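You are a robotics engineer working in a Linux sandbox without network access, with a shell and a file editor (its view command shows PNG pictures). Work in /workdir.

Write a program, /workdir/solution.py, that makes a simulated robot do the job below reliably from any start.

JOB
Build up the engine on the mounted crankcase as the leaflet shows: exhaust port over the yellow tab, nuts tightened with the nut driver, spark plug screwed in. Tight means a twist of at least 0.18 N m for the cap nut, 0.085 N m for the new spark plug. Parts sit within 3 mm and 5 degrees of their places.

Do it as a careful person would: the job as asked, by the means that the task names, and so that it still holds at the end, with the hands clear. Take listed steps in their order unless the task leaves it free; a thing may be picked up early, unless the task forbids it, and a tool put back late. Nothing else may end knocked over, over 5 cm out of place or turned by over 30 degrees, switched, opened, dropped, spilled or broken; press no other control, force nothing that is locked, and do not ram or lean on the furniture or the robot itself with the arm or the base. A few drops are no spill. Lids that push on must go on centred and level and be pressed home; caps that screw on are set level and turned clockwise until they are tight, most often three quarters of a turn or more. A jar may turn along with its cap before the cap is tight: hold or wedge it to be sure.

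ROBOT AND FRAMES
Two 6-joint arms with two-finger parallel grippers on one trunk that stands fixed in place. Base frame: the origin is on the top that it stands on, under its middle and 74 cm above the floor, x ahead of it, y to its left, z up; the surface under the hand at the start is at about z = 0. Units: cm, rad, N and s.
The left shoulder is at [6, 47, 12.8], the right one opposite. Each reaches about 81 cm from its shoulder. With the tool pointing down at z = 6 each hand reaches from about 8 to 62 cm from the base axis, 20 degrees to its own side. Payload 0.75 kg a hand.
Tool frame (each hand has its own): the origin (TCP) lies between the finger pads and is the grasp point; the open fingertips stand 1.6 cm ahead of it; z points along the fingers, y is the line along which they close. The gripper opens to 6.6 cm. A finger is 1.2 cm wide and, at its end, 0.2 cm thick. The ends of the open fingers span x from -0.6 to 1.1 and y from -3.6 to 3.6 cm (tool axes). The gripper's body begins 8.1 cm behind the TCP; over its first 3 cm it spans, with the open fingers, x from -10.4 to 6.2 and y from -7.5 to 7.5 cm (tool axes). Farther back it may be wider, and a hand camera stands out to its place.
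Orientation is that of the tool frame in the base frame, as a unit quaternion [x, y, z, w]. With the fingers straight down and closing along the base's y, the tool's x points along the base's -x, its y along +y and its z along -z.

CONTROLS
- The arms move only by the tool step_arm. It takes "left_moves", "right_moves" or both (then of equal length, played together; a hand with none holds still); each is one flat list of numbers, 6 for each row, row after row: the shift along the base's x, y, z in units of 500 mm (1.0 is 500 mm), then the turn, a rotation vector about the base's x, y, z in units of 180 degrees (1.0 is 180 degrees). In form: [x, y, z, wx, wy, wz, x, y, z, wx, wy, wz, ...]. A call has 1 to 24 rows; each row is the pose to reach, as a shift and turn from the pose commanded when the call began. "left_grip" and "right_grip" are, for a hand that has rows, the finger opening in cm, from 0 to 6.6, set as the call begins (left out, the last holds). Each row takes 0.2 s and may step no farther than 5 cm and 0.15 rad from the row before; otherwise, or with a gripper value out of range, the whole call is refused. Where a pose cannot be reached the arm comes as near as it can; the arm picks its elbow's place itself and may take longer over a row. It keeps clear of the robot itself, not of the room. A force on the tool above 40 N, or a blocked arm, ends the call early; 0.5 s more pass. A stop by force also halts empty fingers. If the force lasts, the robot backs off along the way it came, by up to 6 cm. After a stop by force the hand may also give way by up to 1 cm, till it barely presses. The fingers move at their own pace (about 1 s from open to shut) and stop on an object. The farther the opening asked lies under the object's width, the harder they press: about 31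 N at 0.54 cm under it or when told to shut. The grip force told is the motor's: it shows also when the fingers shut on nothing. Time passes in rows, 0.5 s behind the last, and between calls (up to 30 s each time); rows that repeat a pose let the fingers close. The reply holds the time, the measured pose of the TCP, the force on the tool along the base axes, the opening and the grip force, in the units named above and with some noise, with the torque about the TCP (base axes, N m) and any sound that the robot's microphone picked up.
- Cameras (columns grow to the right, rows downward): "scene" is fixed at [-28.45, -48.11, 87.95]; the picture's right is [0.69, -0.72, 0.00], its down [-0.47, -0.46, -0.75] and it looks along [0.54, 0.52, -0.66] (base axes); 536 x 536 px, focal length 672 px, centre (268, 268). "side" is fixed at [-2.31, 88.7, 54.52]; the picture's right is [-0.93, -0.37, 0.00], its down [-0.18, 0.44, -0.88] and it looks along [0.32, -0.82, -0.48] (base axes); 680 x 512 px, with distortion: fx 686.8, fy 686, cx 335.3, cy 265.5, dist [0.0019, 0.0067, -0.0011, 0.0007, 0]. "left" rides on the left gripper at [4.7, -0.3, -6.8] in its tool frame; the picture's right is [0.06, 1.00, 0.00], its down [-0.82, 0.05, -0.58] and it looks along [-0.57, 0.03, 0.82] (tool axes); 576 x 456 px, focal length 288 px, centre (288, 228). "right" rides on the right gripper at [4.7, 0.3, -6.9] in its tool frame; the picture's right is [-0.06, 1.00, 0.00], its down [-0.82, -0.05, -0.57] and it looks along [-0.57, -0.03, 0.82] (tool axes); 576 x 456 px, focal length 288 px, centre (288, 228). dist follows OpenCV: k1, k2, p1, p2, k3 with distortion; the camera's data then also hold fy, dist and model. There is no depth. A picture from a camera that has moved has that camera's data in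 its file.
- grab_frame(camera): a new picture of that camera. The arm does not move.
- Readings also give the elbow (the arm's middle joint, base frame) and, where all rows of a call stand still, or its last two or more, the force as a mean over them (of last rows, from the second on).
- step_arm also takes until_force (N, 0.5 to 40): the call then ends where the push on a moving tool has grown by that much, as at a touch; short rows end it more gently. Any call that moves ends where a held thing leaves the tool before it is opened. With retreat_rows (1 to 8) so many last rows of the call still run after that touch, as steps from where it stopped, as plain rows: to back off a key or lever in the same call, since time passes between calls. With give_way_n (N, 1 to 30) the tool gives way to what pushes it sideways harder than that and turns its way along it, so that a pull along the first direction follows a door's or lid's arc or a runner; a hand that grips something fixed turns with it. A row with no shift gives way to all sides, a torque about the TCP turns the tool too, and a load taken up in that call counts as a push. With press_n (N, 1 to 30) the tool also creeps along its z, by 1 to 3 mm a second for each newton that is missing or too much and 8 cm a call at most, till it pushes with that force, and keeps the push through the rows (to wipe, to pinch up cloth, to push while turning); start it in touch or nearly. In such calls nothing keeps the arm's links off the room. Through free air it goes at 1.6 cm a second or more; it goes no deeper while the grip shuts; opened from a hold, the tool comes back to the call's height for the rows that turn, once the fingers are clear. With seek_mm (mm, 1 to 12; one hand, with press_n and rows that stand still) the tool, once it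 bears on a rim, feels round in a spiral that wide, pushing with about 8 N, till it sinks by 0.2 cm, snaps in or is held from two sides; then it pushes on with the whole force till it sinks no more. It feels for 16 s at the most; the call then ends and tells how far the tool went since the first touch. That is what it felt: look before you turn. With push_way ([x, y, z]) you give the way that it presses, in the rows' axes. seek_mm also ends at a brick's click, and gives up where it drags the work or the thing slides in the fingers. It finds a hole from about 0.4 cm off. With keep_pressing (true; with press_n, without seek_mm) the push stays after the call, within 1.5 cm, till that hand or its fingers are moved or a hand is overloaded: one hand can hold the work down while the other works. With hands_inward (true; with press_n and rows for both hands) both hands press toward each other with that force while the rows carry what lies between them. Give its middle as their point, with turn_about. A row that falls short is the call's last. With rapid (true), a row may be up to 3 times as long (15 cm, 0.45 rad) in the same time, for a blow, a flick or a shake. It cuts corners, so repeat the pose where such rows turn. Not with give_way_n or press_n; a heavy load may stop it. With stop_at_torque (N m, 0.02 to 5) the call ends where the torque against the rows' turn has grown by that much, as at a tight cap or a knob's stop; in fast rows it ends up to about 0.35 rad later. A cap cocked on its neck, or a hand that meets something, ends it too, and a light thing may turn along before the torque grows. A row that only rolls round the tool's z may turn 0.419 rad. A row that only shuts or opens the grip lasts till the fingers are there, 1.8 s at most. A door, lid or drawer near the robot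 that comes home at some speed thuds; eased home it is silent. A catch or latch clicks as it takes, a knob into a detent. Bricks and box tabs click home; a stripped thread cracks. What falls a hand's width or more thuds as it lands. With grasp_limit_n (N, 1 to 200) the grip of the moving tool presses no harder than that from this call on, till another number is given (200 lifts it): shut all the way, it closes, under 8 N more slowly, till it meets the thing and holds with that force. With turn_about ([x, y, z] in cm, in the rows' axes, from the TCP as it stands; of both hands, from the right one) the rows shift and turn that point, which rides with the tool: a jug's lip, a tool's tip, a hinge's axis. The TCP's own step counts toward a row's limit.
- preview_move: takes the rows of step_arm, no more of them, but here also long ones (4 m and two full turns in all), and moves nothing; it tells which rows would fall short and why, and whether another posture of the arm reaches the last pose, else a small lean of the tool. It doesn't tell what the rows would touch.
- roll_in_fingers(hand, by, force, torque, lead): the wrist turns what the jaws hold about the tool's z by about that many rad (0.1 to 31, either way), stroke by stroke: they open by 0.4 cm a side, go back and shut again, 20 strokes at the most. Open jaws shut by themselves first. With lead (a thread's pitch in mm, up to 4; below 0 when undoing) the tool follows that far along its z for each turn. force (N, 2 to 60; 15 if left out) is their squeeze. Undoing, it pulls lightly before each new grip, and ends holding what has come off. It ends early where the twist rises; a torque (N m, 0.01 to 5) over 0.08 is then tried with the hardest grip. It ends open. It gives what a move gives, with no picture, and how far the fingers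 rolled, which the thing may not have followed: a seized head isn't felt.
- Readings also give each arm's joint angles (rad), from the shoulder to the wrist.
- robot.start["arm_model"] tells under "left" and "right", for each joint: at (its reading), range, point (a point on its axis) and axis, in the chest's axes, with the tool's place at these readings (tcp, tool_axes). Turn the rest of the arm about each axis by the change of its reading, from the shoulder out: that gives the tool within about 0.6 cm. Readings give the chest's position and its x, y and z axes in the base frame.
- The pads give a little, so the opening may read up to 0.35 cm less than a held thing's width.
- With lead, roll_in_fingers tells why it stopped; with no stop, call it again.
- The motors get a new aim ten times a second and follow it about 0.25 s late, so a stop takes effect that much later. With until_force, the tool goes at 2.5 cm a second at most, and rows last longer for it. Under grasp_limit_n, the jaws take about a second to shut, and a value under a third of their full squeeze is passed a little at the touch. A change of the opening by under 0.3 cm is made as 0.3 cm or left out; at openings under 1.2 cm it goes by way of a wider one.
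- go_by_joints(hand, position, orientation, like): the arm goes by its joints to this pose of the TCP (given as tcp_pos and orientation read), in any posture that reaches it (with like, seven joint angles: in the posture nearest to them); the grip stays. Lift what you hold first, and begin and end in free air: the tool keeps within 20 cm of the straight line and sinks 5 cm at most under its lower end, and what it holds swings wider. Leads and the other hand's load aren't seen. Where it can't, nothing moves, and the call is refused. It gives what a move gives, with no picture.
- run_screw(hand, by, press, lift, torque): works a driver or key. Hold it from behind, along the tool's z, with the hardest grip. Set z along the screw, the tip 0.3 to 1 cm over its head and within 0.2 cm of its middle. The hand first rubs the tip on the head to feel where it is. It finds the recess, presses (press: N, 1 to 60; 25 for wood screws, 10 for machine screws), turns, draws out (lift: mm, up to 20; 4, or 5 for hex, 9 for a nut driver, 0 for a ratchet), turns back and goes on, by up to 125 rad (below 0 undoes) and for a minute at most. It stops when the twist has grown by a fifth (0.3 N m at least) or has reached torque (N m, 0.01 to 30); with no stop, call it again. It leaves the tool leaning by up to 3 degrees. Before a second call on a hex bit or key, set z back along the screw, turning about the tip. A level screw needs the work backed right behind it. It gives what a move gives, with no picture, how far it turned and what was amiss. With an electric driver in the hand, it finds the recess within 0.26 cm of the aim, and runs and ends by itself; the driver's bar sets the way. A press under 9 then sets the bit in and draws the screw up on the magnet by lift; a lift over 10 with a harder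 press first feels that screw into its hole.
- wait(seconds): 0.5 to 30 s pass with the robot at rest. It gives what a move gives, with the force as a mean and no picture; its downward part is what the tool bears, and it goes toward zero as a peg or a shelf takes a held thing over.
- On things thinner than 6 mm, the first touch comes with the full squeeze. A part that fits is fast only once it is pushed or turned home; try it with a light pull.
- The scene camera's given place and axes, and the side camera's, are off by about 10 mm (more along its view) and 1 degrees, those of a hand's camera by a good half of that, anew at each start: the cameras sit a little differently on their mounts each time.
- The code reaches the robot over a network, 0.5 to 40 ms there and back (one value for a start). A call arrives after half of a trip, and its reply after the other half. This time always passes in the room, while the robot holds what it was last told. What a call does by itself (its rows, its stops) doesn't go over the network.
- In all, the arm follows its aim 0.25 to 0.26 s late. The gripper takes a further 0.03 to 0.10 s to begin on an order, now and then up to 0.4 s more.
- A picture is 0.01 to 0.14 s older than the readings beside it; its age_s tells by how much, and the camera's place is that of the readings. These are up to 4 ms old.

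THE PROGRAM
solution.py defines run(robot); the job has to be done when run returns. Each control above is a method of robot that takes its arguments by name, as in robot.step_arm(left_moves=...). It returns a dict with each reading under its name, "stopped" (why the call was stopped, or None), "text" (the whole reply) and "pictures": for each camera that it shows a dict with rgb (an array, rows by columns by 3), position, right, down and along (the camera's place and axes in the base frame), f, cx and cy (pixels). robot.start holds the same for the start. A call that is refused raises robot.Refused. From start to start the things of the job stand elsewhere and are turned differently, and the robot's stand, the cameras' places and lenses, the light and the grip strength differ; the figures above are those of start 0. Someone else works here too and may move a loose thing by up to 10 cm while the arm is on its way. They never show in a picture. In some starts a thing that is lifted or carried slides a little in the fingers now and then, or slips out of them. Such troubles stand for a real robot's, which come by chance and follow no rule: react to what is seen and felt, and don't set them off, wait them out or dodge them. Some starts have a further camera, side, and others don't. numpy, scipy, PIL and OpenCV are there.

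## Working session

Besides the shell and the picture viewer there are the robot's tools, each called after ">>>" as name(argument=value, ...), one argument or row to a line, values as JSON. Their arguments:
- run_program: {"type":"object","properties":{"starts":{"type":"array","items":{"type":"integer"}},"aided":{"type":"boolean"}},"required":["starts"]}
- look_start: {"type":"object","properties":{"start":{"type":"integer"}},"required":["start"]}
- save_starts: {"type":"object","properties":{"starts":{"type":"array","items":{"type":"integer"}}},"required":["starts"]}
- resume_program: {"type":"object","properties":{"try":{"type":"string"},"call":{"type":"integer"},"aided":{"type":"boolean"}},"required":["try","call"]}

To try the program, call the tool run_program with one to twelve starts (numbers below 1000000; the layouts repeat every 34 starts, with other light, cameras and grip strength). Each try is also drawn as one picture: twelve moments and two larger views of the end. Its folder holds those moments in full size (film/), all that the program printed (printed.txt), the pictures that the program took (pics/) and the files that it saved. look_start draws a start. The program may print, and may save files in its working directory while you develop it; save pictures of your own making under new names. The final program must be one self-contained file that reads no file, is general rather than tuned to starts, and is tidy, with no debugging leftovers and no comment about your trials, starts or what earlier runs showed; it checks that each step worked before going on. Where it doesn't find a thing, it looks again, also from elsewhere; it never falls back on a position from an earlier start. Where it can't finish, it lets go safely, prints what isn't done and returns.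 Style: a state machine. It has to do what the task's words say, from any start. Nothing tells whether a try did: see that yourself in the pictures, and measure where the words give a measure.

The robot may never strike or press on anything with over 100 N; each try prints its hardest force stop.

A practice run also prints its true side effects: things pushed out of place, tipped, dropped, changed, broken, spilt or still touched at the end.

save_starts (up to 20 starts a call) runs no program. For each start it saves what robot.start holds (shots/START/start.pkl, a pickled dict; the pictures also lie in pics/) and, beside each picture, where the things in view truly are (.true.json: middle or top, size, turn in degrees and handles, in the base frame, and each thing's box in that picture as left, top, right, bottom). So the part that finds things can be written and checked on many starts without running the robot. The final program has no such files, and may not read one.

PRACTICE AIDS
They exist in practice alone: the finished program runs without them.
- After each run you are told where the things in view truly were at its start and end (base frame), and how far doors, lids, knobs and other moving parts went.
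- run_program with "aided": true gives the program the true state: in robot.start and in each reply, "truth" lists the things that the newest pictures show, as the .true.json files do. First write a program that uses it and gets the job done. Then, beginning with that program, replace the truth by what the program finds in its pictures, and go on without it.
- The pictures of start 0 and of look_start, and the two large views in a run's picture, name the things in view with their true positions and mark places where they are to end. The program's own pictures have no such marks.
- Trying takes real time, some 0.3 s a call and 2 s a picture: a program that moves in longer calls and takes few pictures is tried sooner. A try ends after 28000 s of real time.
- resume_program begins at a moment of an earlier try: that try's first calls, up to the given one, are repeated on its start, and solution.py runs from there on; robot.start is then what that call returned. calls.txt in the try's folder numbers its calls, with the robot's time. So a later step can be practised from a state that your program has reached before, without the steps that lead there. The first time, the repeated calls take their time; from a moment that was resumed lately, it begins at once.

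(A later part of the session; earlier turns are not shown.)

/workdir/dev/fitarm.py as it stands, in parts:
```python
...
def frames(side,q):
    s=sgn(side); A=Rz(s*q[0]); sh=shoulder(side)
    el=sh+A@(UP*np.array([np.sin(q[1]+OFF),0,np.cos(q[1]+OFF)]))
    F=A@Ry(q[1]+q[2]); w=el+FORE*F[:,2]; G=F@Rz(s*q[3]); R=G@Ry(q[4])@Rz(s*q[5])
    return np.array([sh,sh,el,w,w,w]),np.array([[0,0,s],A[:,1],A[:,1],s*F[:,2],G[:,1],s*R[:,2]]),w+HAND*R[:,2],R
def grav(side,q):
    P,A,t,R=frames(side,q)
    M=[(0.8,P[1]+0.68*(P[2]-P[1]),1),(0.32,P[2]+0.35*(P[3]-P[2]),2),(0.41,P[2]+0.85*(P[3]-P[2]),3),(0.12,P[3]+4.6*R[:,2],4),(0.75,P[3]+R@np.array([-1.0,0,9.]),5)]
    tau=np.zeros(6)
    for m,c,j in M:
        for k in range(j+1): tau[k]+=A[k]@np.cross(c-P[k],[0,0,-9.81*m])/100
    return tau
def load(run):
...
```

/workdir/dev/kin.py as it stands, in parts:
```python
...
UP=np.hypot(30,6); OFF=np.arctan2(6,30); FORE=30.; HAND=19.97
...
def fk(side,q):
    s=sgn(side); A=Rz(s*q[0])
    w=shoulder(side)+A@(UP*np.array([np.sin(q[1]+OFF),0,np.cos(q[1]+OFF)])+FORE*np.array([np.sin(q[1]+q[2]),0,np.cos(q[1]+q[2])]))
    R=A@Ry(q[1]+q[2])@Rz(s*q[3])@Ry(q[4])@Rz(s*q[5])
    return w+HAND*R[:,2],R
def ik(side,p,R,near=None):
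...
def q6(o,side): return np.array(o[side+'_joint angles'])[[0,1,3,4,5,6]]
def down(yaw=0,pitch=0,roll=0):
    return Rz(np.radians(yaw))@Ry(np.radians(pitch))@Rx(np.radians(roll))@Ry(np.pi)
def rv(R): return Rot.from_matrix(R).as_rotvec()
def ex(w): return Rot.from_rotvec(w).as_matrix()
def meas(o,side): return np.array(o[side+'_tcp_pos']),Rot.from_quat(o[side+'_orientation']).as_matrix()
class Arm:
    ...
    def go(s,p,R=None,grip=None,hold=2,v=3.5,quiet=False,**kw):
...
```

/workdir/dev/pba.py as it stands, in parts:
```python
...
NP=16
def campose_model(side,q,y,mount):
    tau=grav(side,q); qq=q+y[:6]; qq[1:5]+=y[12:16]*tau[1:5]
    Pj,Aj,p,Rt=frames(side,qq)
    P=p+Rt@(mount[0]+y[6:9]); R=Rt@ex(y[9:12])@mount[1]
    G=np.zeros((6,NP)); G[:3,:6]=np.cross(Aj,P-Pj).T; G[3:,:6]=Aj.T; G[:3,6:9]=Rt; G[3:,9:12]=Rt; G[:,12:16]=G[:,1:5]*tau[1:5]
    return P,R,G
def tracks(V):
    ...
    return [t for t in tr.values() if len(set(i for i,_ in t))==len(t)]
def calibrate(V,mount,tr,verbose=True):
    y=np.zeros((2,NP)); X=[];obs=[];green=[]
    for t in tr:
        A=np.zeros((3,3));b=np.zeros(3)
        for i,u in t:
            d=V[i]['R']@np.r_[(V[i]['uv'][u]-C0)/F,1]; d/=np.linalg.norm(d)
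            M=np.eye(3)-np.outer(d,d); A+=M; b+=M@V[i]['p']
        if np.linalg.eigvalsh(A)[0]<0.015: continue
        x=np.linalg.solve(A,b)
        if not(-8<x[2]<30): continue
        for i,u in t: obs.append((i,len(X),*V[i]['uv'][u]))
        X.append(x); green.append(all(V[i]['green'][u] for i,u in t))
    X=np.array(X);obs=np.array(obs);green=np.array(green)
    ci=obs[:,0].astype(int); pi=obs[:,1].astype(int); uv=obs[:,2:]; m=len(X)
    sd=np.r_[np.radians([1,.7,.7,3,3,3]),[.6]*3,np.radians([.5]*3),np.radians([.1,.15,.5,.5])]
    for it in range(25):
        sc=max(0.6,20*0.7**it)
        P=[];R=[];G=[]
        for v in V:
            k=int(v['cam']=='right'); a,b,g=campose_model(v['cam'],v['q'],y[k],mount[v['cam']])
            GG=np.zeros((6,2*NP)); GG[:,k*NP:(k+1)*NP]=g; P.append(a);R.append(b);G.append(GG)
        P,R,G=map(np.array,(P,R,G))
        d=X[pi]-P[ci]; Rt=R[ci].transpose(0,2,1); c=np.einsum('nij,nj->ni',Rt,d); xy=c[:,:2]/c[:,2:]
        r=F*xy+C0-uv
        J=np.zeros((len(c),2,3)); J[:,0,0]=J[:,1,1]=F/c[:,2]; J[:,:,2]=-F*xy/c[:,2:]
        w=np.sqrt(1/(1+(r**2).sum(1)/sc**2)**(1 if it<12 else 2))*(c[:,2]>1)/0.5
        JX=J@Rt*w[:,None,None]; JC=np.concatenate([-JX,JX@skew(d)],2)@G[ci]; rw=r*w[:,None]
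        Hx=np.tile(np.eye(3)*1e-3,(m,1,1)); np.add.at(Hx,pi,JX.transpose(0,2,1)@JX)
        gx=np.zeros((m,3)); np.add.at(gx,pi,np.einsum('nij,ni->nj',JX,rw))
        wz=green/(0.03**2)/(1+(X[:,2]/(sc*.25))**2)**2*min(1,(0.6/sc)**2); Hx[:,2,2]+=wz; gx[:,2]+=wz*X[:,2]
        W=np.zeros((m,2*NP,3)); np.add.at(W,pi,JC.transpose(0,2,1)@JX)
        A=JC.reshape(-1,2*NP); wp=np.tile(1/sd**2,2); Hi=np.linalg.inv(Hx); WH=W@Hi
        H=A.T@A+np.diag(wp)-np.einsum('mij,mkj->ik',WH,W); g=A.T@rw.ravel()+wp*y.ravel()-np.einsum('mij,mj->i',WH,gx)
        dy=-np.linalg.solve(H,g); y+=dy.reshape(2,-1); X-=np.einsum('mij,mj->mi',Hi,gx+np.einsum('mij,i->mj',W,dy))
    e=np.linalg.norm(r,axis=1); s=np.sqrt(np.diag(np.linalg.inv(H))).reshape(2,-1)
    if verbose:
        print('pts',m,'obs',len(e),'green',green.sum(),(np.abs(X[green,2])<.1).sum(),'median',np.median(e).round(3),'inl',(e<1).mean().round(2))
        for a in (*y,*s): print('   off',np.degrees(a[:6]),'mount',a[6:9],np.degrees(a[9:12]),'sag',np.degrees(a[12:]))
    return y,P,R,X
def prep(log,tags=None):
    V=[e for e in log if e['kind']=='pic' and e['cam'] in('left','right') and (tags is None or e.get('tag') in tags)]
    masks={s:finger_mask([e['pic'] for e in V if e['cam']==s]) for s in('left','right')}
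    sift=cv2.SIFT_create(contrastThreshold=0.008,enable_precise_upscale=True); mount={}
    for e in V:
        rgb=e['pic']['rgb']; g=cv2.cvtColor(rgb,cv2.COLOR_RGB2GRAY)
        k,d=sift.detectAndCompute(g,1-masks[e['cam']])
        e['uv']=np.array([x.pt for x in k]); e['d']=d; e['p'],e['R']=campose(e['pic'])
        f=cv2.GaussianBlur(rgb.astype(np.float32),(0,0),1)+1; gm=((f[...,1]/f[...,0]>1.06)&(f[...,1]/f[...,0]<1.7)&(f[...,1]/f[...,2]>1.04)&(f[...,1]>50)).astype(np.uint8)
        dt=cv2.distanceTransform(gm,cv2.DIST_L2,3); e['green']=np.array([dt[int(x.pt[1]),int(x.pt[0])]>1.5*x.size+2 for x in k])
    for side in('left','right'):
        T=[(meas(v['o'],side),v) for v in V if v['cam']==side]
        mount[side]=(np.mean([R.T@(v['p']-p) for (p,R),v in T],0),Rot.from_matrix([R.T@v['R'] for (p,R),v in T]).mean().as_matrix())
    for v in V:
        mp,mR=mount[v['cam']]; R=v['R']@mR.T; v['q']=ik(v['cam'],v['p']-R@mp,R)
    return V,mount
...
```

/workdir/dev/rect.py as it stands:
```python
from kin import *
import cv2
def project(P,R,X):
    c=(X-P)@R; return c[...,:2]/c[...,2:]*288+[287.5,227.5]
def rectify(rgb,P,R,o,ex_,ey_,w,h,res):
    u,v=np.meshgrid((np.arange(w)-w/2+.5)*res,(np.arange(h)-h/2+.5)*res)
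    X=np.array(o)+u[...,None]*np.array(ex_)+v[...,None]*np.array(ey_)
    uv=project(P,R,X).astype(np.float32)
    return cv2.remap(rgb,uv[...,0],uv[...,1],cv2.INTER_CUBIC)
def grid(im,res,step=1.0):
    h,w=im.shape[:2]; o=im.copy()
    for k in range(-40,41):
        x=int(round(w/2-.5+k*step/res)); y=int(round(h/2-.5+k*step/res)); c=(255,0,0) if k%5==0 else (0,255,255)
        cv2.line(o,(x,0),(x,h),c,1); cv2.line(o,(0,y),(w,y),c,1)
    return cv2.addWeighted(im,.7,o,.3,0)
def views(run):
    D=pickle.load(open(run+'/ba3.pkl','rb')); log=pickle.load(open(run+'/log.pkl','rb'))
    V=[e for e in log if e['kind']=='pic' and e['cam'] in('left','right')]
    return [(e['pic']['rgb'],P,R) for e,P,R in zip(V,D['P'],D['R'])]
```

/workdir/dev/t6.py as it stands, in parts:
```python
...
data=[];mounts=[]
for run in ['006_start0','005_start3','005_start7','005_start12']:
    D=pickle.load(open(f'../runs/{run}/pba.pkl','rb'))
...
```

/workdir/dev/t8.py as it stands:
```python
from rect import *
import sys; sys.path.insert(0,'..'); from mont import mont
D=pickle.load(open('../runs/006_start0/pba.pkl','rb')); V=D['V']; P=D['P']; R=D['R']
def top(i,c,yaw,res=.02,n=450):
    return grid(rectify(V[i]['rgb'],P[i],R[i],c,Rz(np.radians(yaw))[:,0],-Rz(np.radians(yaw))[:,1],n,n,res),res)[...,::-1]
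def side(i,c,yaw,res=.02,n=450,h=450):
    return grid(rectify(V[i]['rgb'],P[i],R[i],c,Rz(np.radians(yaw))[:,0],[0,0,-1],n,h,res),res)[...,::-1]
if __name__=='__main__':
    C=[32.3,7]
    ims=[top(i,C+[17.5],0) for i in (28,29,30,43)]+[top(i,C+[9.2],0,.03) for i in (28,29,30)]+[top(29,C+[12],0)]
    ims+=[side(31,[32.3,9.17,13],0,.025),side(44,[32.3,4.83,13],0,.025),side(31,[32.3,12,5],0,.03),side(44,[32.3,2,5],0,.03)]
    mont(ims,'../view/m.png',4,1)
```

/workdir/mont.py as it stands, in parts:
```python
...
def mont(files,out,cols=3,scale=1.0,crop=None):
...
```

View /workdir/view/m.png

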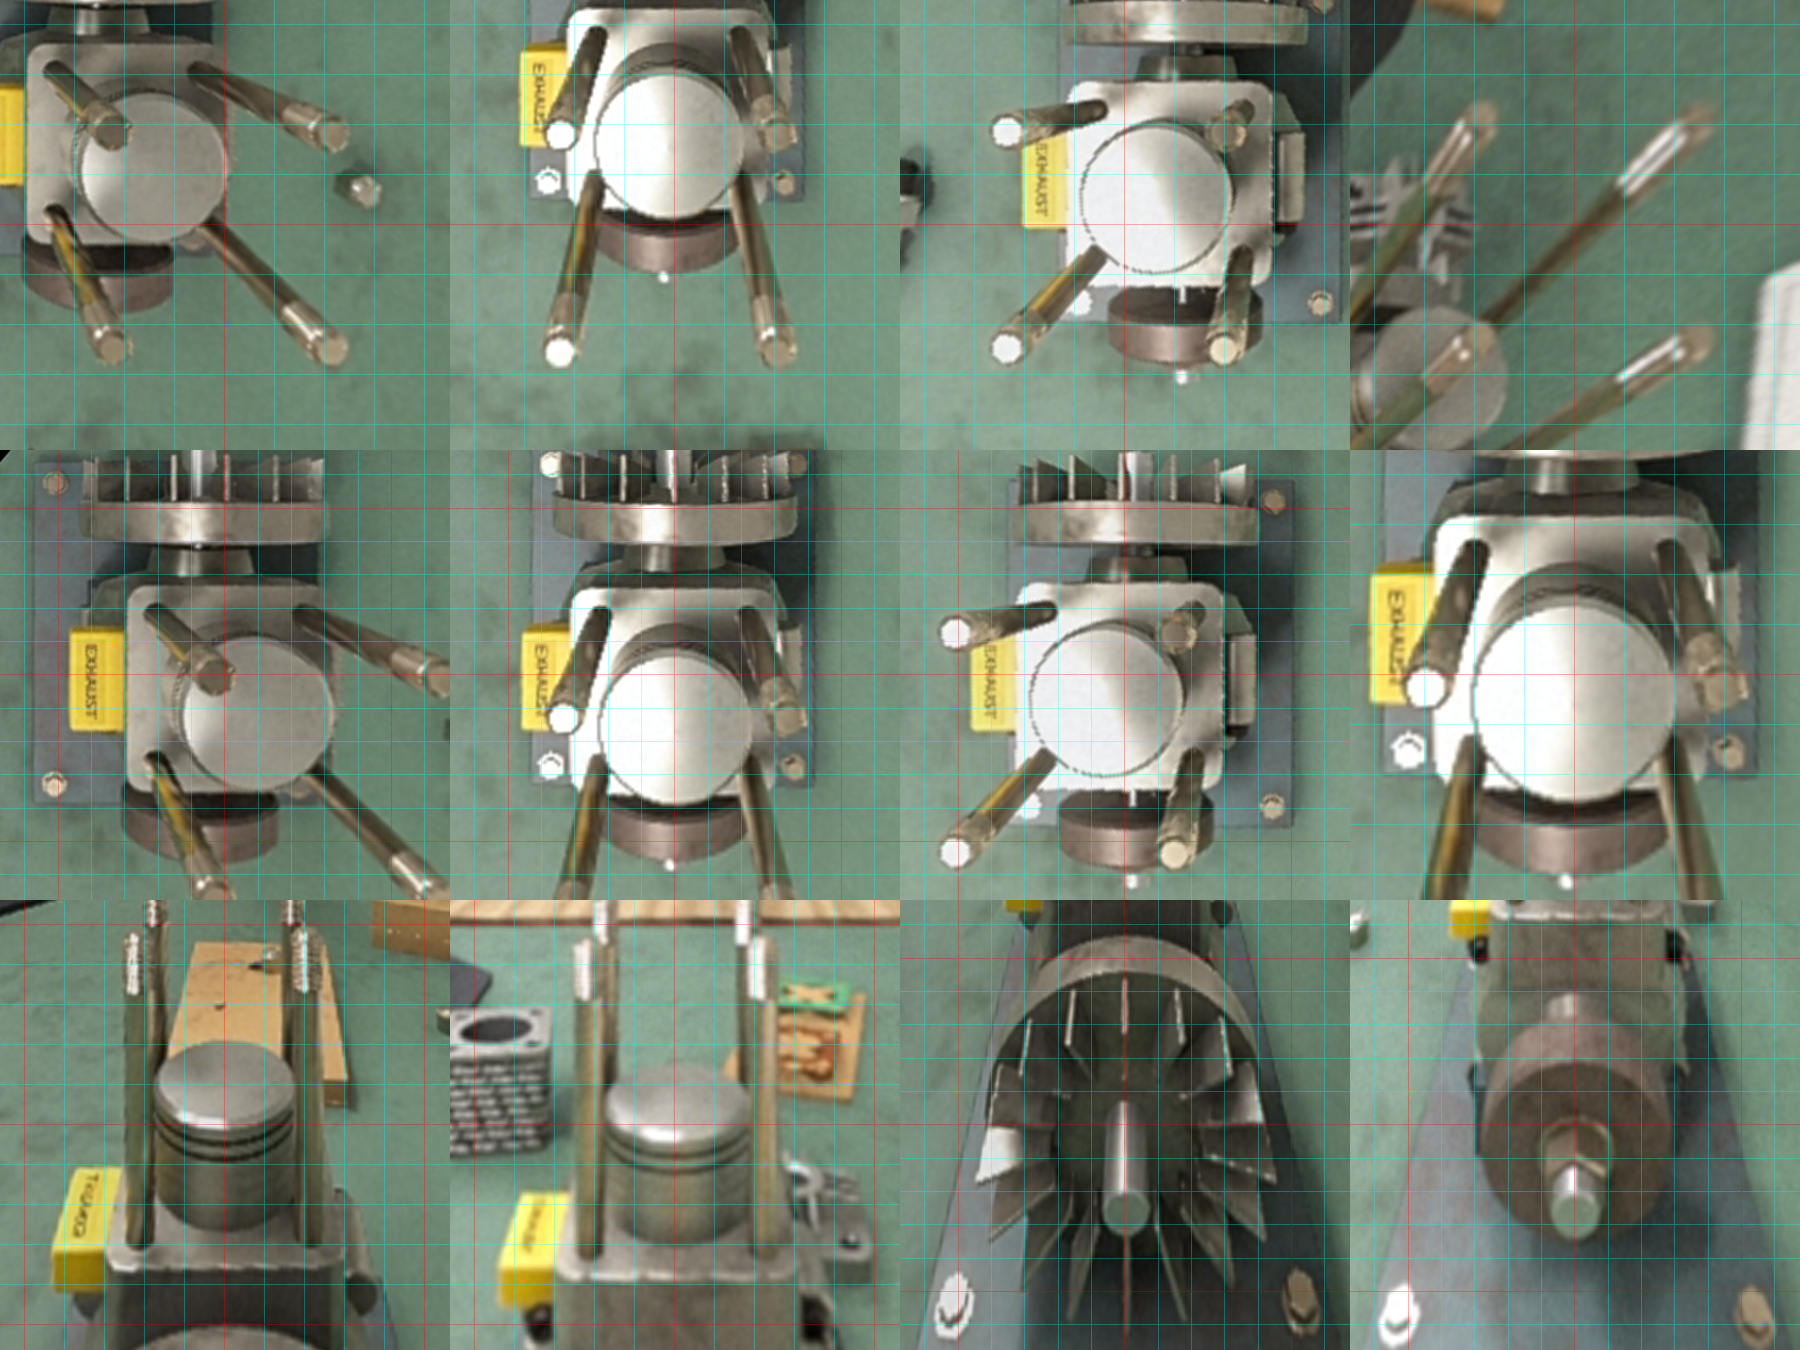

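```bash
cd /workdir/dev; cat > t9.py <<'E'
from t8 import *
ims=[top(46,[35.2,-23.7,3.0],0,.01),top(47,[35.2,-23.7,3.0],0,.01),top(46,[35.2,-23.7,2.0],0,.01),side(48,[35.2,-23.7,2.5],-45,.01)]
ims+=[top(45,[19.2,3.6,1.0],-14,.016),top(49,[34.1,-20,2],-86,.045),side(50,[48.6,-32.7,8.5],-90,.035),top(52,[48.6,-32.7,15.0],-63,.01)]
ims+=[top(52,[48.6,-32.7,4.0],-63,.02),side(41,[21.4,33.2,2.7],0,.02),top(47,[34.1,-20,2],-86,.045),side(33,[37,19.9,1.3],0,.02)]
mont(ims,'../view/m.png',4,1)
E
python3 t9.py
```

```text
(no output)
```

View /workdir/view/m.png

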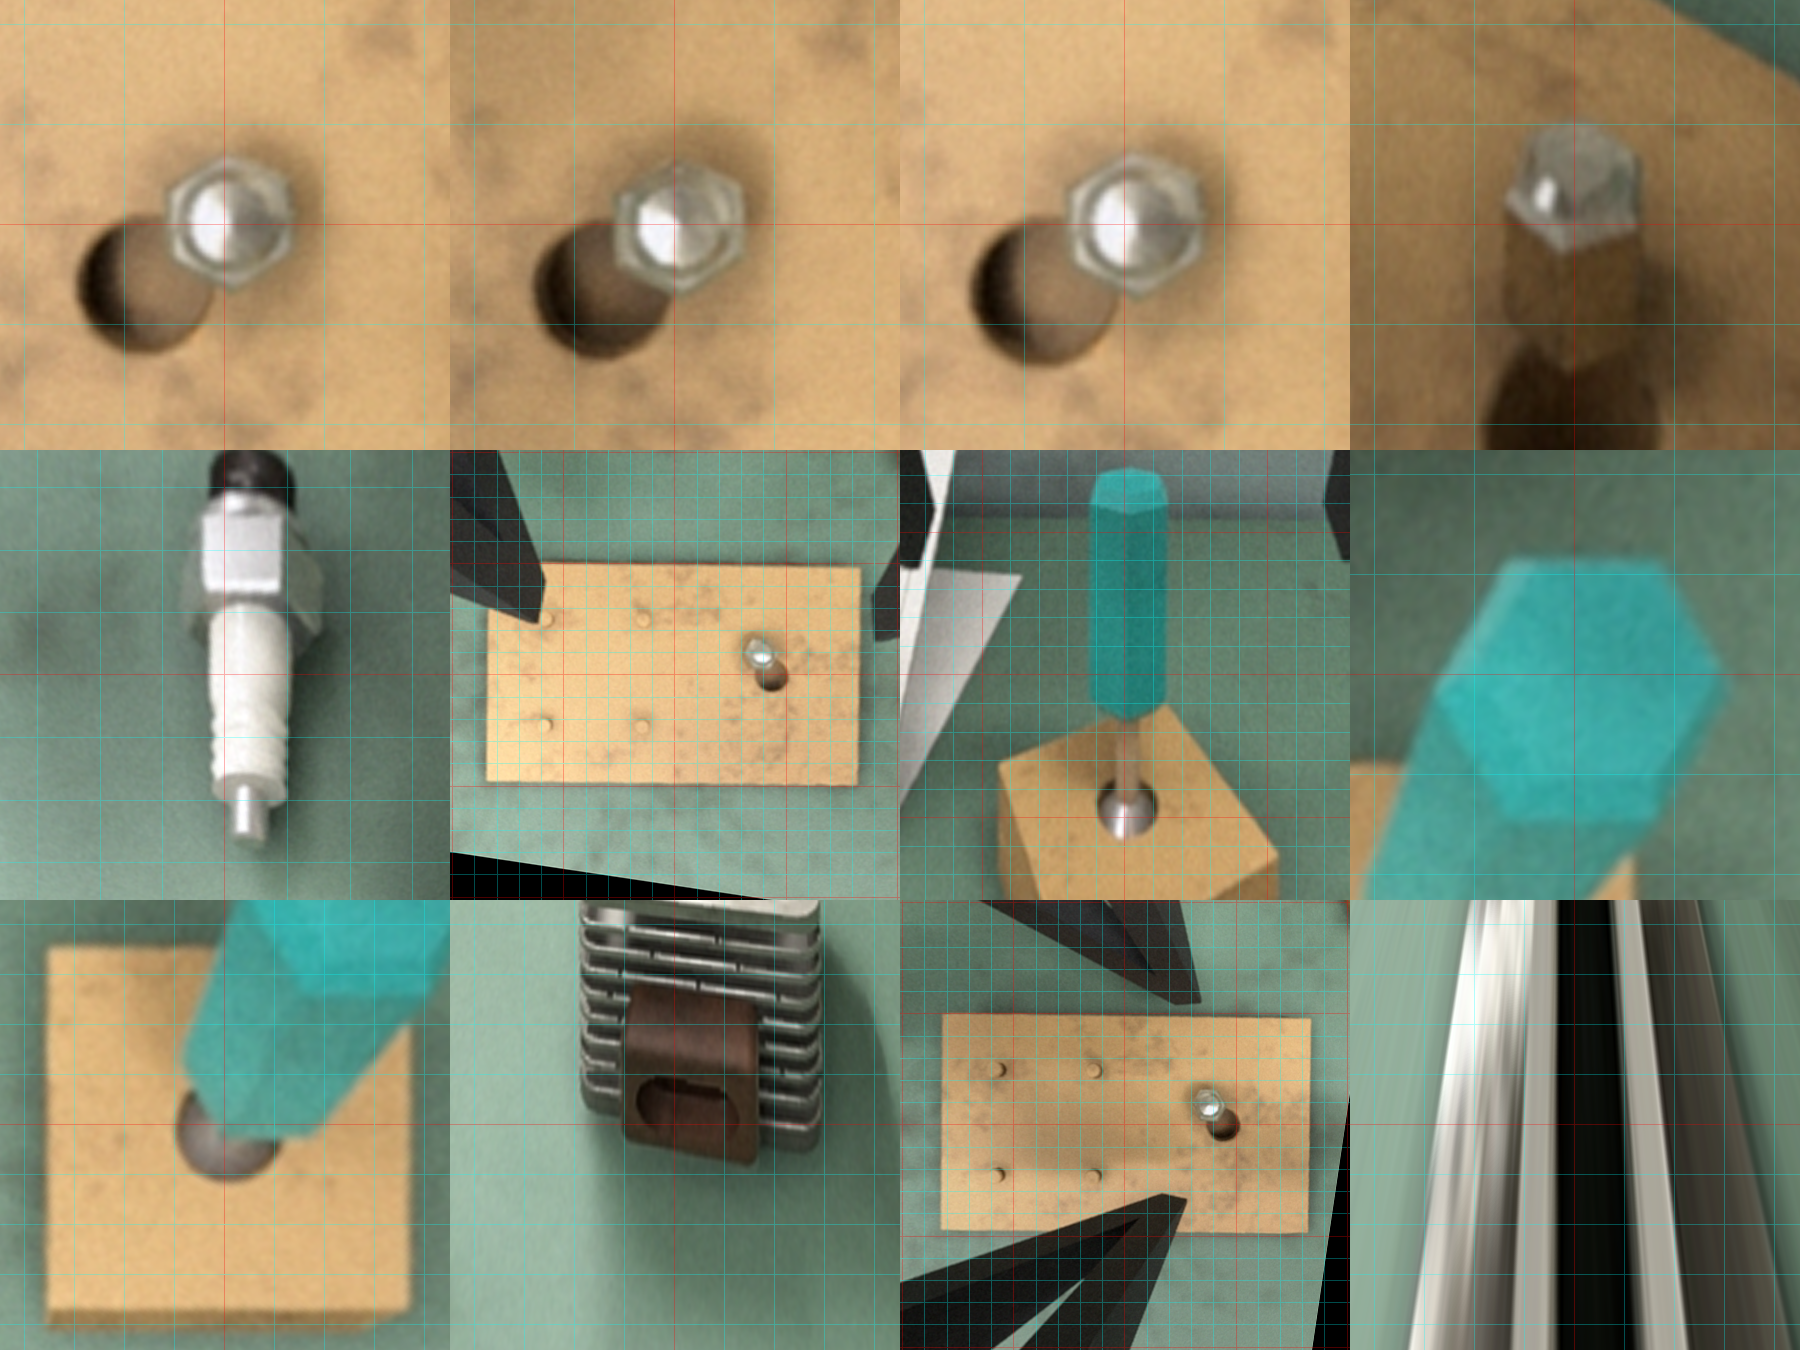

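```bash
cd /workdir; cat > solution.py <<'E'
import sys; sys.path.insert(0,'/workdir/dev')
from kin import *
def run(robot):
    log=[]; rng=np.random.default_rng(5); out=[]
    L=Arm(robot,'left',log); R=Arm(robot,'right',log)
    L.go([30,22,22],down(-30),quiet=True); R.go([40,-14,22],down(40),quiet=True)
    Q0={A:ik(A.side,A.p,A.R) for A in (L,R)}
    def play(tag,seq):
        a={}
        for A in (L,R):
            P=[fk(A.side,Q0[A]+np.radians(d)) for d in seq]
            a[A.side+'_moves']=[float(x) for p,Rr in P for x in np.r_[(p-A.p)/50,rv(Rr@A.R.T)/np.pi]]
            A.p,A.R=P[-1]
        o=robot.step_arm(**a)
        out.append((tag,np.array(seq),[np.degrees(ik(A.side,*meas(o,A.side))-Q0[A]) for A in (L,R)],[np.degrees(q6(o,A.side)-Q0[A]) for A in (L,R)],o))
    one=np.ones(6); db=np.array([.25,.8,.6,.25,.25,.2])
    play('init',[-2*one]); play('init',[-one,0*one])
    for k in range(1,25): play('slow',[k*.05*one])
    for k in range(6): play('still',[24*.05*one])
    for n in (1,4,12):
        for k in range(8):
            t=rng.uniform(-1,1,6)
            play('back',[t-2.5*db-.5]); play(f'app{n}',[t+db-(3.5*db+.5)*(1-i/n) for i in range(1,n+1)])
    for name,per in (('deg1',1),('deg2',2)):
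        for k in range(8):
            t=rng.uniform(-1,1,6); m=20//per
            play(name,[t+(-1)**i*(db*3+.3)*(1-i/m) for i in range(m) for _ in range(per)]+[t])
    for amp in (1,1.5,2,2.5,3):
        for s in (1,1,1,-1,-1,-1): play(f'pulse{amp}',[t+s*amp*db,t])
    pickle.dump(out,open('fr.pkl','wb'))
E
```

```text
(no output)
```

>>> run_program(
  starts=[0],
)

```text
start 0: the program crashed; ended at 29 s after 35 calls; force stops 0; side effects: none; picture: runs/007_start0/film.png
truly, at the start (base frame, cm): green base gasket middle [41.8, 45.0, 1.6], turned -106.0 degrees; finned cylinder barrel middle [21.7, 29.5, 2.7], turned -172.0 degrees; copper head gasket middle [39.2, 35.7, 1.6], turned -106.0 degrees; cylinder head middle [37.0, 19.9, 1.3], turned -3.0 degrees; cap nut middle [19.9, 15.5, 0.7], turned -175.0 degrees; cap nut middle [43.9, 2.9, 0.7], turned 83.0 degrees; cap nut middle [46.0, -18.4, 0.7], turned -121.0 degrees; cap nut middle [35.0, -23.4, 2.3], turned 154.0 degrees; new spark plug middle [19.3, 3.8, 1.0], turned -14.0 degrees; teal nut driver middle [48.4, -32.5, 8.5], turned -63.0 degrees; gasket rest middle [40.5, 40.3, 0.8], turned -106.0 degrees; nut driver stand middle [48.4, -32.5, 2.0], turned -63.0 degrees; peg board middle [33.9, -19.7, 1.0], turned -86.0 degrees
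truly, at the end (base frame, cm): green base gasket middle [41.8, 45.0, 1.6], turned -106.0 degrees; finned cylinder barrel middle [21.7, 29.5, 2.7], turned -172.0 degrees; copper head gasket middle [39.2, 35.7, 1.6], turned -106.0 degrees; cylinder head middle [37.0, 19.9, 1.3], turned -3.0 degrees; cap nut middle [19.9, 15.5, 0.7], turned -175.0 degrees; cap nut middle [43.9, 2.9, 0.7], turned 83.0 degrees; cap nut middle [46.0, -18.4, 0.7], turned -121.0 degrees; cap nut middle [35.0, -23.4, 2.3], turned 154.0 degrees; new spark plug middle [19.3, 3.8, 1.0], turned -14.0 degrees; peg board middle [33.9, -19.7, 1.0], turned -86.0 degrees; teal nut driver middle [48.4, -32.5, 8.5], turned -63.0 degrees; engine leaflet middle [61.9, -3.1, 13.3], turned -97.0 degrees; nut driver stand middle [48.4, -32.5, 2.0], turned -63.0 degrees; gasket rest middle [40.5, 40.3, 0.8], turned -106.0 degrees
Traceback (most recent call last):
  File "solution.py", line 23, in run
    play('back',[t-2.5*db-.5]); play(f'app{n}',[t+db-(3.5*db+.5)*(1-i/n) for i in range(1,n+1)])
    ~~~~^^^^^^^^^^^^^^^^^^^^^^
  File "solution.py", line 14, in play
    o=robot.step_arm(**a)
Refused: row 1 steps farther than a row can; nothing moved
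```

```bash
cd /workdir; sed -i "s/play('back',\[t-2.5\*db-.5\])/play('back',[-db,t*.3-2*db-.3,t-2*db-.3])/; s/t+db-(3.5\*db+.5)/t+db-(3*db+.3)/; s/play('init',\[-2\*one\])/play('init',[-one,-2*one])/; s/(db\*3+.3)\*(1-i\/m)/(db*1.5+.3)*(1-i\/m)/; s/play(name,\[t+/play(name,[t]+[t+/" solution.py
```

```text
(no output)
```

>>> run_program(
  starts=[0],
  aided=true,
)

```text
start 0: the program ran to its end; ended at 203 s after 128 calls; force stops 0; side effects: none; picture: runs/008_start0/film.png
truly, at the start (base frame, cm): green base gasket middle [41.8, 45.0, 1.6], turned -106.0 degrees; finned cylinder barrel middle [21.7, 29.5, 2.7], turned -172.0 degrees; copper head gasket middle [39.2, 35.7, 1.6], turned -106.0 degrees; cylinder head middle [37.0, 19.9, 1.3], turned -3.0 degrees; cap nut middle [19.9, 15.5, 0.7], turned -175.0 degrees; cap nut middle [43.9, 2.9, 0.7], turned 83.0 degrees; cap nut middle [46.0, -18.4, 0.7], turned -121.0 degrees; cap nut middle [35.0, -23.4, 2.3], turned 154.0 degrees; new spark plug middle [19.3, 3.8, 1.0], turned -14.0 degrees; teal nut driver middle [48.4, -32.5, 8.5], turned -63.0 degrees; gasket rest middle [40.5, 40.3, 0.8], turned -106.0 degrees; nut driver stand middle [48.4, -32.5, 2.0], turned -63.0 degrees; peg board middle [33.9, -19.7, 1.0], turned -86.0 degrees
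truly, at the end (base frame, cm): green base gasket middle [41.8, 45.0, 1.6], turned -106.0 degrees; finned cylinder barrel middle [21.7, 29.5, 2.7], turned -172.0 degrees; copper head gasket middle [39.2, 35.7, 1.6], turned -106.0 degrees; cylinder head middle [37.0, 19.9, 1.3], turned -3.0 degrees; cap nut middle [19.9, 15.5, 0.7], turned -175.0 degrees; cap nut middle [43.9, 2.9, 0.7], turned 83.0 degrees; cap nut middle [46.0, -18.4, 0.7], turned -121.0 degrees; cap nut middle [35.0, -23.4, 2.3], turned 154.0 degrees; new spark plug middle [19.3, 3.8, 1.0], turned -14.0 degrees; peg board middle [33.9, -19.7, 1.0], turned -86.0 degrees; teal nut driver middle [48.4, -32.5, 8.5], turned -63.0 degrees; engine leaflet middle [61.9, -3.1, 13.3], turned -97.0 degrees; nut driver stand middle [48.4, -32.5, 2.0], turned -63.0 degrees; gasket rest middle [40.5, 40.3, 0.8], turned -106.0 degrees
```

```bash
cd /workdir; cat > dev/t10.py <<'E'
import pickle,numpy as np,glob
np.set_printoptions(suppress=True,linewidth=220,precision=2)
out=pickle.load(open(sorted(glob.glob('runs/*/fr.pkl'))[-1],'rb'))
prev=None
for tag,seq,q,qj,o in out:
    if tag in('slow','still'): print(tag,round(seq[-1][0],2),q[0],qj[0],o['left_tcp_pos'])
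for tag in ('app1','app4','app12','deg1','deg2'):
    E=np.array([np.array(q)-seq[-1] for t,seq,q,qj,o in out if t==tag])
    print(tag,'mean',E.mean(0)[0],E.mean(0)[1],'sd',E.std(0)[0],E.std(0)[1])
for a,b in zip(out[:-1],out[1:]):
    if b[0].startswith('pulse'): print(b[0],np.sign(b[1][0]-b[1][1])[0],b[2][0]-b[1][-1],b[2][1]-b[1][-1])
E
python3 dev/t10.py
```

```text
slow 0.05 [-0.28 -0.56 -0.01  0.08 -0.4  -0.55] [-0.28 -0.46 -0.13  0.11 -0.36 -0.58] [30.14, 22.06, 22.35]
slow 0.1 [-0.22 -0.41  0.13  0.41 -0.37 -0.5 ] [-0.16 -0.29 -0.08  0.4  -0.25 -0.47] [30.0, 21.98, 22.18]
slow 0.15 [-0.25 -0.34  0.24  0.53 -0.35 -0.43] [-0.16 -0.29  0.15  0.52 -0.25 -0.47] [29.96, 21.99, 22.08]
slow 0.2 [-0.18 -0.37  0.37  0.43 -0.39 -0.35] [-0.16 -0.17  0.27  0.52 -0.25 -0.47] [29.93, 22.01, 22.03]
slow 0.25 [-0.   -0.3   0.34  0.39 -0.28 -0.14] [-0.05 -0.17  0.27  0.52 -0.25 -0.24] [29.85, 21.96, 22.0]
slow 0.3 [-0.09 -0.28  0.42  0.53  0.08 -0.38] [-0.05 -0.17  0.27  0.52  0.16 -0.24] [29.75, 22.07, 21.95]
slow 0.35 [ 0.01 -0.1   0.31  0.39  0.22 -0.27] [-0.05 -0.06  0.27  0.52  0.21 -0.24] [29.75, 22.05, 21.9]
slow 0.4 [ 0.16 -0.15  0.39  0.4   0.2  -0.13] [ 0.13 -0.06  0.27  0.52  0.21 -0.18] [29.67, 22.01, 21.89]
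slow 0.45 [ 0.25 -0.17  0.73  0.52  0.06  0.08] [ 0.24 -0.06  0.56  0.52  0.21  0.05] [29.54, 22.0, 21.72]
slow 0.5 [ 0.26 -0.05  0.7   0.89  0.15  0.07] [0.24 0.   0.56 0.92 0.21 0.05] [29.44, 21.91, 21.67]
slow 0.55 [ 0.26 -0.08  0.79  0.89  0.09  0.07] [0.24 0.   0.67 0.92 0.21 0.05] [29.43, 21.92, 21.64]
slow 0.6 [0.3  0.01 0.72 0.85 0.22 0.1 ] [0.36 0.   0.67 0.92 0.21 0.05] [29.42, 21.92, 21.62]
slow 0.65 [ 0.31 -0.05  0.85  0.85  0.16  0.11] [0.36 0.   0.73 0.92 0.21 0.05] [29.39, 21.94, 21.59]
slow 0.7 [0.42 0.21 0.87 0.86 0.55 0.25] [0.41 0.34 0.73 0.92 0.61 0.22] [29.27, 21.97, 21.43]
slow 0.75 [0.46 0.29 0.82 0.82 0.67 0.3 ] [0.41 0.34 0.73 0.92 0.73 0.22] [29.25, 21.97, 21.41]
slow 0.8 [0.46 0.29 0.84 0.82 0.66 0.3 ] [0.41 0.34 0.73 0.92 0.73 0.22] [29.25, 21.97, 21.4]
slow 0.85 [0.56 0.28 0.9  0.83 0.6  0.51] [0.53 0.4  0.73 0.92 0.73 0.33] [29.2, 21.93, 21.37]
slow 0.9 [0.55 0.39 0.86 1.2  0.7  0.37] [0.53 0.52 0.84 1.2  0.73 0.33] [29.11, 21.85, 21.33]
slow 0.95 [0.56 0.46 0.88 1.17 0.77 0.38] [0.53 0.52 0.84 1.2  0.73 0.33] [29.1, 21.87, 21.28]
slow 1.0 [0.56 0.44 0.98 1.17 0.69 0.38] [0.64 0.52 0.84 1.2  0.73 0.33] [29.09, 21.88, 21.24]
slow 1.05 [0.6  0.6  1.15 1.11 0.93 0.39] [0.64 0.75 1.07 1.2  1.01 0.45] [29.0, 21.97, 21.06]
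slow 1.1 [0.74 0.63 1.19 1.18 0.95 0.53] [0.76 0.75 1.07 1.2  1.01 0.5 ] [28.91, 21.91, 21.02]
slow 1.15 [0.75 0.62 1.22 1.18 0.93 0.54] [0.76 0.75 1.07 1.2  1.01 0.5 ] [28.9, 21.91, 21.01]
slow 1.2 [0.97 0.69 1.13 1.16 1.11 0.87] [0.93 0.75 1.07 1.2  1.01 0.73] [28.8, 21.84, 21.02]
still 1.2 [1.   0.68 1.18 1.16 1.07 0.9 ] [1.04 0.75 1.13 1.2  1.01 0.73] [28.78, 21.83, 21.0]
still 1.2 [0.99 0.67 1.23 1.16 1.03 0.78] [1.04 0.75 1.13 1.2  1.01 0.73] [28.78, 21.84, 20.98]
still 1.2 [1.   0.66 1.26 1.16 1.01 0.8 ] [1.04 0.75 1.13 1.2  1.01 0.73] [28.77, 21.84, 20.97]
still 1.2 [0.98 0.71 1.24 1.22 1.07 0.77] [1.04 0.75 1.13 1.2  1.01 0.73] [28.76, 21.84, 20.95]
still 1.2 [1.07 0.69 1.28 1.06 1.01 0.87] [1.04 0.75 1.13 1.2  1.01 0.73] [28.76, 21.84, 20.94]
still 1.2 [1.08 0.68 1.32 1.07 0.99 0.88] [1.04 0.8  1.24 1.2  1.01 0.73] [28.75, 21.84, 20.93]
app1 mean [-0.53 -0.62 -0.07  0.1  -0.45 -0.62] [-0.09 -0.48  0.33 -0.24 -0.66 -0.22] sd [0.13 0.12 0.19 0.07 0.19 0.12] [0.09 0.16 0.29 0.07 0.14 0.2 ]
app4 mean [-0.46 -0.54 -0.1   0.11 -0.35 -0.56] [-0.04 -0.68  0.72 -0.25 -0.68 -0.08] sd [0.08 0.07 0.23 0.06 0.15 0.14] [0.08 0.15 0.27 0.09 0.31 0.11]
app12 mean [-0.43 -0.53 -0.1   0.15 -0.41 -0.46] [-0.08 -0.69  0.84 -0.15 -0.82 -0.11] sd [0.07 0.12 0.12 0.1  0.08 0.14] [0.05 0.13 0.29 0.09 0.16 0.09]
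deg1 mean [-0.27  0.43  0.21  0.22 -0.05 -0.36] [ 0.14  0.6   1.24 -0.1  -0.64 -0.09] sd [0.11 0.1  0.16 0.07 0.08 0.18] [0.05 0.33 0.21 0.07 0.2  0.12]
deg2 mean [-0.23  0.38  0.18  0.25 -0.08 -0.39] [ 0.1   0.38  1.29 -0.02 -0.64 -0.12] sd [0.12 0.09 0.18 0.09 0.13 0.06] [0.06 0.19 0.3  0.11 0.19 0.1 ]
pulse1 1.0 [-0.09  0.38 -0.02  0.24  0.24 -0.21] [ 0.09  0.51  0.92  0.16 -0.46 -0.14]
pulse1 1.0 [-0.1   0.29  0.21  0.24  0.1  -0.11] [ 0.05  0.38  1.46  0.2  -0.76 -0.18]
pulse1 1.0 [-0.25  0.28  0.34  0.25 -0.02 -0.27] [ 0.11  0.44  1.38  0.08 -0.44 -0.09]
pulse1 -1.0 [-0.62  0.29  0.12  0.3   0.03 -0.63] [ 0.04  0.42  1.33 -0.1  -0.78 -0.23]
pulse1 -1.0 [-0.41  0.27  0.15  0.18 -0.17 -0.42] [-0.02  0.38  1.08 -0.19 -0.71 -0.3 ]
pulse1 -1.0 [-0.41  0.27  0.15  0.18 -0.17 -0.42] [-0.07  0.38  1.06 -0.19 -0.69 -0.35]
pulse1.5 1.0 [-0.18  0.31  0.4   0.3  -0.01 -0.31] [ 0.11  0.38  1.3   0.2  -0.6  -0.08]
pulse1.5 1.0 [-0.41  0.36  0.45  0.36 -0.02 -0.4 ] [ 0.09  0.49  1.15  0.13 -0.15 -0.  ]
pulse1.5 1.0 [-0.28  0.38  0.42  0.42  0.1  -0.27] [ 0.09  0.44  1.23  0.14 -0.44 -0.11]
pulse1.5 -1.0 [-0.16  0.41  0.04  0.07 -0.15 -0.28] [-0.11  0.48  1.1  -0.19 -0.82 -0.35]
pulse1.5 -1.0 [-0.24  0.41 -0.11  0.02 -0.1  -0.35] [-0.06  0.5   1.14 -0.19 -0.89 -0.3 ]
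pulse1.5 -1.0 [-0.38  0.38 -0.15  0.06 -0.18 -0.39] [-0.03  0.38  1.21 -0.13 -0.99 -0.15]
pulse2 1.0 [-0.17  0.37  0.58  0.32  0.01 -0.3 ] [ 0.28  0.54  1.49  0.17 -0.44  0.08]
pulse2 1.0 [-0.03  0.61  0.44  0.34  0.17 -0.16] [ 0.21  0.62  1.33  0.18 -0.36  0.02]
pulse2 1.0 [-0.2   0.6   0.6   0.45  0.21 -0.2 ] [ 0.17  0.62  1.85 -0.05 -0.53  0.06]
pulse2 -1.0 [-0.46  0.02  0.15  0.16 -0.18 -0.47] [ 0.05  0.55  0.96 -0.3  -0.72 -0.09]
pulse2 -1.0 [-0.42 -0.04 -0.04  0.2  -0.08 -0.55] [ 0.02  0.54  1.03 -0.3  -0.78 -0.12]
pulse2 -1.0 [-0.24 -0.12 -0.06 -0.02 -0.12 -0.36] [-0.04  0.4   0.89 -0.24 -0.65 -0.18]
pulse2.5 1.0 [ 0.    0.81  0.28  0.24  0.18 -0.13] [ 0.37  0.68  1.26  0.07 -0.31  0.17]
pulse2.5 1.0 [-0.09  0.97  0.44  0.21  0.28 -0.22] [ 0.33  0.9   1.13  0.12 -0.29  0.13]
pulse2.5 1.0 [-0.12  0.99  0.4   0.31  0.24 -0.25] [ 0.36  0.89  1.63 -0.06 -0.32  0.24]
pulse2.5 -1.0 [-0.31  0.04 -0.15  0.14 -0.15 -0.43] [-0.15  0.4   0.67  0.1  -0.82 -0.39]
pulse2.5 -1.0 [-0.41  0.07 -0.5   0.17 -0.25 -0.53] [-0.01  0.21  0.8  -0.31 -0.83 -0.26]
pulse2.5 -1.0 [-0.46  0.06 -0.45  0.33 -0.24 -0.59] [-0.14  0.17  1.93 -0.04 -1.29 -0.25]
pulse3 1.0 [-0.48  1.17  0.42  0.57  0.02 -0.52] [ 0.27  0.7   1.74 -0.05 -0.5   0.16]
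pulse3 1.0 [-0.35  1.27  0.61  0.35  0.26 -0.49] [ 0.07  0.82  1.81  0.15 -0.53 -0.02]
pulse3 1.0 [-0.11  1.17  0.56  0.27  0.04 -0.13] [ 0.18  1.02  1.94 -0.06 -0.76  0.07]
pulse3 -1.0 [-0.46 -0.23 -0.22  0.32 -0.43 -0.59] [-0.11  0.08  0.99 -0.3  -1.15 -0.25]
pulse3 -1.0 [-0.52 -0.49 -0.16  0.36 -0.4  -0.65] [-0.14  0.09  0.68 -0.15 -0.79 -0.27]
pulse3 -1.0 [-0.31 -0.52 -0.15  0.09 -0.37 -0.44] [ 0.08 -0.08  1.49 -0.27 -1.12 -0.06]
```

```bash
cd /workdir/dev; cat > t11.py <<'E'
import sys,os
import pba
from pba import *
np.set_printoptions(suppress=True,linewidth=220,precision=2)
fm={'006_start0':[[5.259,-0.275,-6.637],[4.929,0.108,-7.156]],'005_start3':[[5.393,-0.473,-6.834],[5.698,0.212,-7.803]],'005_start7':[[5.266,0.289,-6.775],[4.97,-0.114,-7.314]],'005_start12':[[4.637,-0.396,-6.585],[5.196,0.331,-6.596]]}
base=pba.campose_model
def ext(side,q,y,mount):
    pba.NP=16; P,R,G=base(side,q,y[:16],mount); pba.NP=NPX
    Pj,Aj,p,Rt=frames(side,q+y[:6]); E=np.zeros((6,NPX-16))
    E[:3,0]=(Pj[2]-Pj[1])/UP; E[:3,1]=(Pj[3]-Pj[2])/FORE; E[:3,2:5]=np.eye(3)
    for k,(a,o) in enumerate([([1,0,0],Pj[0]),([0,1,0],Pj[0])]): E[:3,5+k]=np.cross(a,P-o); E[3:,5+k]=a
    E[:3,7]=Aj[1]
    tau=grav(side,q)
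    E[:,8]=G[:,3]*np.tanh(tau[3]/.03); E[:,9]=G[:,5]*tau[5]; E[:,10]=G[:,4]*np.tanh(tau[4]/.03);E[:,11]=G[:,5]*np.tanh(tau[5]/.01)
    d=E@y[16:]; return P+d[:3],ex(d[3:])@R,np.c_[G,E]
src=open('pba.py').read()
for run in fm:
    f=f'../runs/{run}/trk.pkl'
    if not os.path.exists(f):
        V,mount=prep(pickle.load(open(f'../runs/{run}/log.pkl','rb'))); tr=tracks(V)
        pickle.dump(([{k:v[k] for k in('uv','p','R','q','cam','green')} for v in V],mount,tr),open(f,'wb'))
    V,mount,tr=pickle.load(open(f,'rb'))
    tr=[t for t in tr if len(t)>2]
    print(run,'finger',np.array(fm[run][0])-mount['left'][0],np.array(fm[run][1])-mount['right'][0])
    for NPX in (16,28):
        g={}; s=src.split("def prep")[0].replace('range(25)','range(40)').replace('(1 if it<12 else 2)','1').replace('(*y,*s)','y').replace("np.degrees(a[12:]))","np.degrees(a[12:16]),a[16:21],np.degrees(a[21:23]),a[23:24],np.degrees(a[24:]))")
        if NPX>16: s=s.replace('NP=16','NP=28').replace('np.radians([.1,.15,.5,.5])]','np.radians([.1,.15,.5,.5]),[.2]*5,[.005]*2,.2,.003,.02,.003,.003]')
        exec(s,g)
        if NPX>16: g['campose_model']=ext
        else: pba.NP=16
        g['calibrate'](V,mount,tr)
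E
time python3 t11.py
```

```text
006_start0 finger [0.64 0.02 0.31] [ 0.34 -0.15 -0.3 ]
pts 1164 obs 5528 green 436 428 median 0.383 inl 0.8
   off [ 0.22  0.08 -0.89 -0.04  0.26  0.69] mount [0.57 0.06 0.32] [ 0.16  0.23 -0.02] sag [-0.02  0.05  0.2   0.21] [] [] [] []
   off [ 0.32 -0.24 -0.03 -2.2   0.32  1.24] mount [ 0.23 -0.2  -0.27] [-0.28  0.23  0.05] sag [0.   0.   0.29 0.24] [] [] [] []
pts 1164 obs 5528 green 436 428 median 0.337 inl 0.82
   off [ 0.25 -0.54 -0.41 -0.01  0.33  0.75] mount [0.59 0.05 0.25] [ 0.13  0.21 -0.03] sag [ 0.01 -0.02  0.1   0.08] [ 0.04  0.04  0.01  0.01 -0.17] [-0.01  0.64] [0.1] [-0.01 -0.06  0.02 -0.01]
   off [ 0.41  0.05 -0.06 -2.22  0.4   1.22] mount [ 0.26 -0.22 -0.38] [-0.29  0.2   0.05] sag [-0.01 -0.04  0.06  0.08] [ 0.01 -0.02 -0.01 -0.01 -0.04] [-0.14  0.06] [0.06] [-0.   -0.24  0.    0.03]
005_start3 finger [ 0.58 -0.21  0.05] [ 1.04 -0.02 -1.18]
pts 1475 obs 7939 green 704 695 median 0.415 inl 0.8
   off [ 0.56  0.03  0.5   0.32 -3.19 -1.5 ] mount [ 0.73 -0.12  0.04] [-0.18  0.45  0.05] sag [ 0.01 -0.03  0.12  0.04] [] [] [] []
   off [-0.56  0.21 -0.62 -0.05  1.34  2.78] mount [ 1.09 -0.22 -1.19] [0.1  0.06 0.09] sag [-0.03  0.04  0.03 -0.04] [] [] [] []
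pts 1475 obs 7939 green 704 696 median 0.366 inl 0.83
   off [ 0.62  0.31  0.43  0.34 -3.2  -1.56] mount [ 0.69 -0.08  0.05] [-0.12  0.52  0.05] sag [-0.   -0.02  0.1   0.17] [-0.01  0.04 -0.03 -0.03  0.18] [ 0.18 -0.37] [0.01] [ 0.01 -0.59 -0.    0.01]
   off [-0.7  -0.52 -0.26 -0.1   1.32  2.86] mount [ 1.14 -0.13 -1.16] [ 0.2  -0.02  0.09] sag [-0.    0.01  0.05 -0.  ] [ 0.02  0.05  0.03  0.03 -0.06] [0.09 0.67] [-0.03] [-0.    0.15 -0.    0.  ]
005_start7 finger [0.44 0.51 0.12] [ 0.15 -0.4  -0.5 ]
pts 2101 obs 12924 green 1000 996 median 0.303 inl 0.89
   off [-0.12 -0.07  0.62  0.06  0.36  5.12] mount [0.53 0.51 0.19] [ 0.53  0.18 -0.17] sag [ 0.01 -0.15  0.39  0.5 ] [] [] [] []
   off [-1.23  0.07 -1.05  4.21  1.56 -0.76] mount [ 0.24 -0.44 -0.42] [-0.08  0.05  0.01] sag [ 0.01 -0.02  0.22  0.13] [] [] [] []
pts 2101 obs 12924 green 1000 997 median 0.28 inl 0.9
   off [-0.05  0.24  0.27  0.07  0.28  5.12] mount [ 0.57  0.52 -0.03] [ 0.54  0.17 -0.17] sag [-0.02 -0.1  -0.09  0.02] [-0.02 -0.04 -0.04  0.11 -0.01] [ 0.21 -0.06] [0.01] [ 0.   -0.01  0.01  0.01]
   off [-1.19  0.21 -1.    4.19  1.54 -0.73] mount [ 0.29 -0.4  -0.55] [-0.03 -0.02  0.  ] sag [ 0.   -0.03 -0.03 -0.11] [-0.04 -0.02  0.04 -0.11 -0.28] [0.45 0.22] [0.01] [ 0.   -0.16  0.01 -0.  ]
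005_start12 finger [ 0.   -0.07  0.34] [0.58 0.05 0.28]
pts 2353 obs 14360 green 1280 1270 median 0.342 inl 0.89
   off [ 0.34 -0.16 -0.27 -1.39  1.53  2.04] mount [-0.13 -0.03  0.45] [-0.2   0.3  -0.05] sag [ 0.01 -0.02  0.61  0.56] [] [] [] []
   off [-0.88 -0.39  0.23  2.69  0.76 -0.17] mount [ 0.52 -0.06  0.27] [-0.09  0.07  0.  ] sag [ 0.01 -0.05  0.11  0.09] [] [] [] []
pts 2353 obs 14360 green 1280 1270 median 0.302 inl 0.9
   off [ 0.39 -0.49  0.09 -1.4   1.53  2.12] mount [-0.05 -0.08  0.17] [-0.26  0.19 -0.05] sag [ 0.01 -0.09 -0.07  0.05] [-0.08 -0.03 -0.04  0.04 -0.23] [0.06 0.45] [0.06] [ 0.01 -0.4   0.01  0.01]
   off [-0.75 -0.19  0.18  2.69  0.71 -0.16] mount [ 0.54 -0.04  0.15] [-0.06  0.05 -0.  ] sag [ 0.   -0.04 -0.17 -0.21] [-0.05 -0.03  0.04 -0.04 -0.07] [0.15 0.21] [0.01] [ 0.01  0.29  0.02 -0.03]
real	4m36.074s
user	5m41.192s
sys	0m2.488s
```

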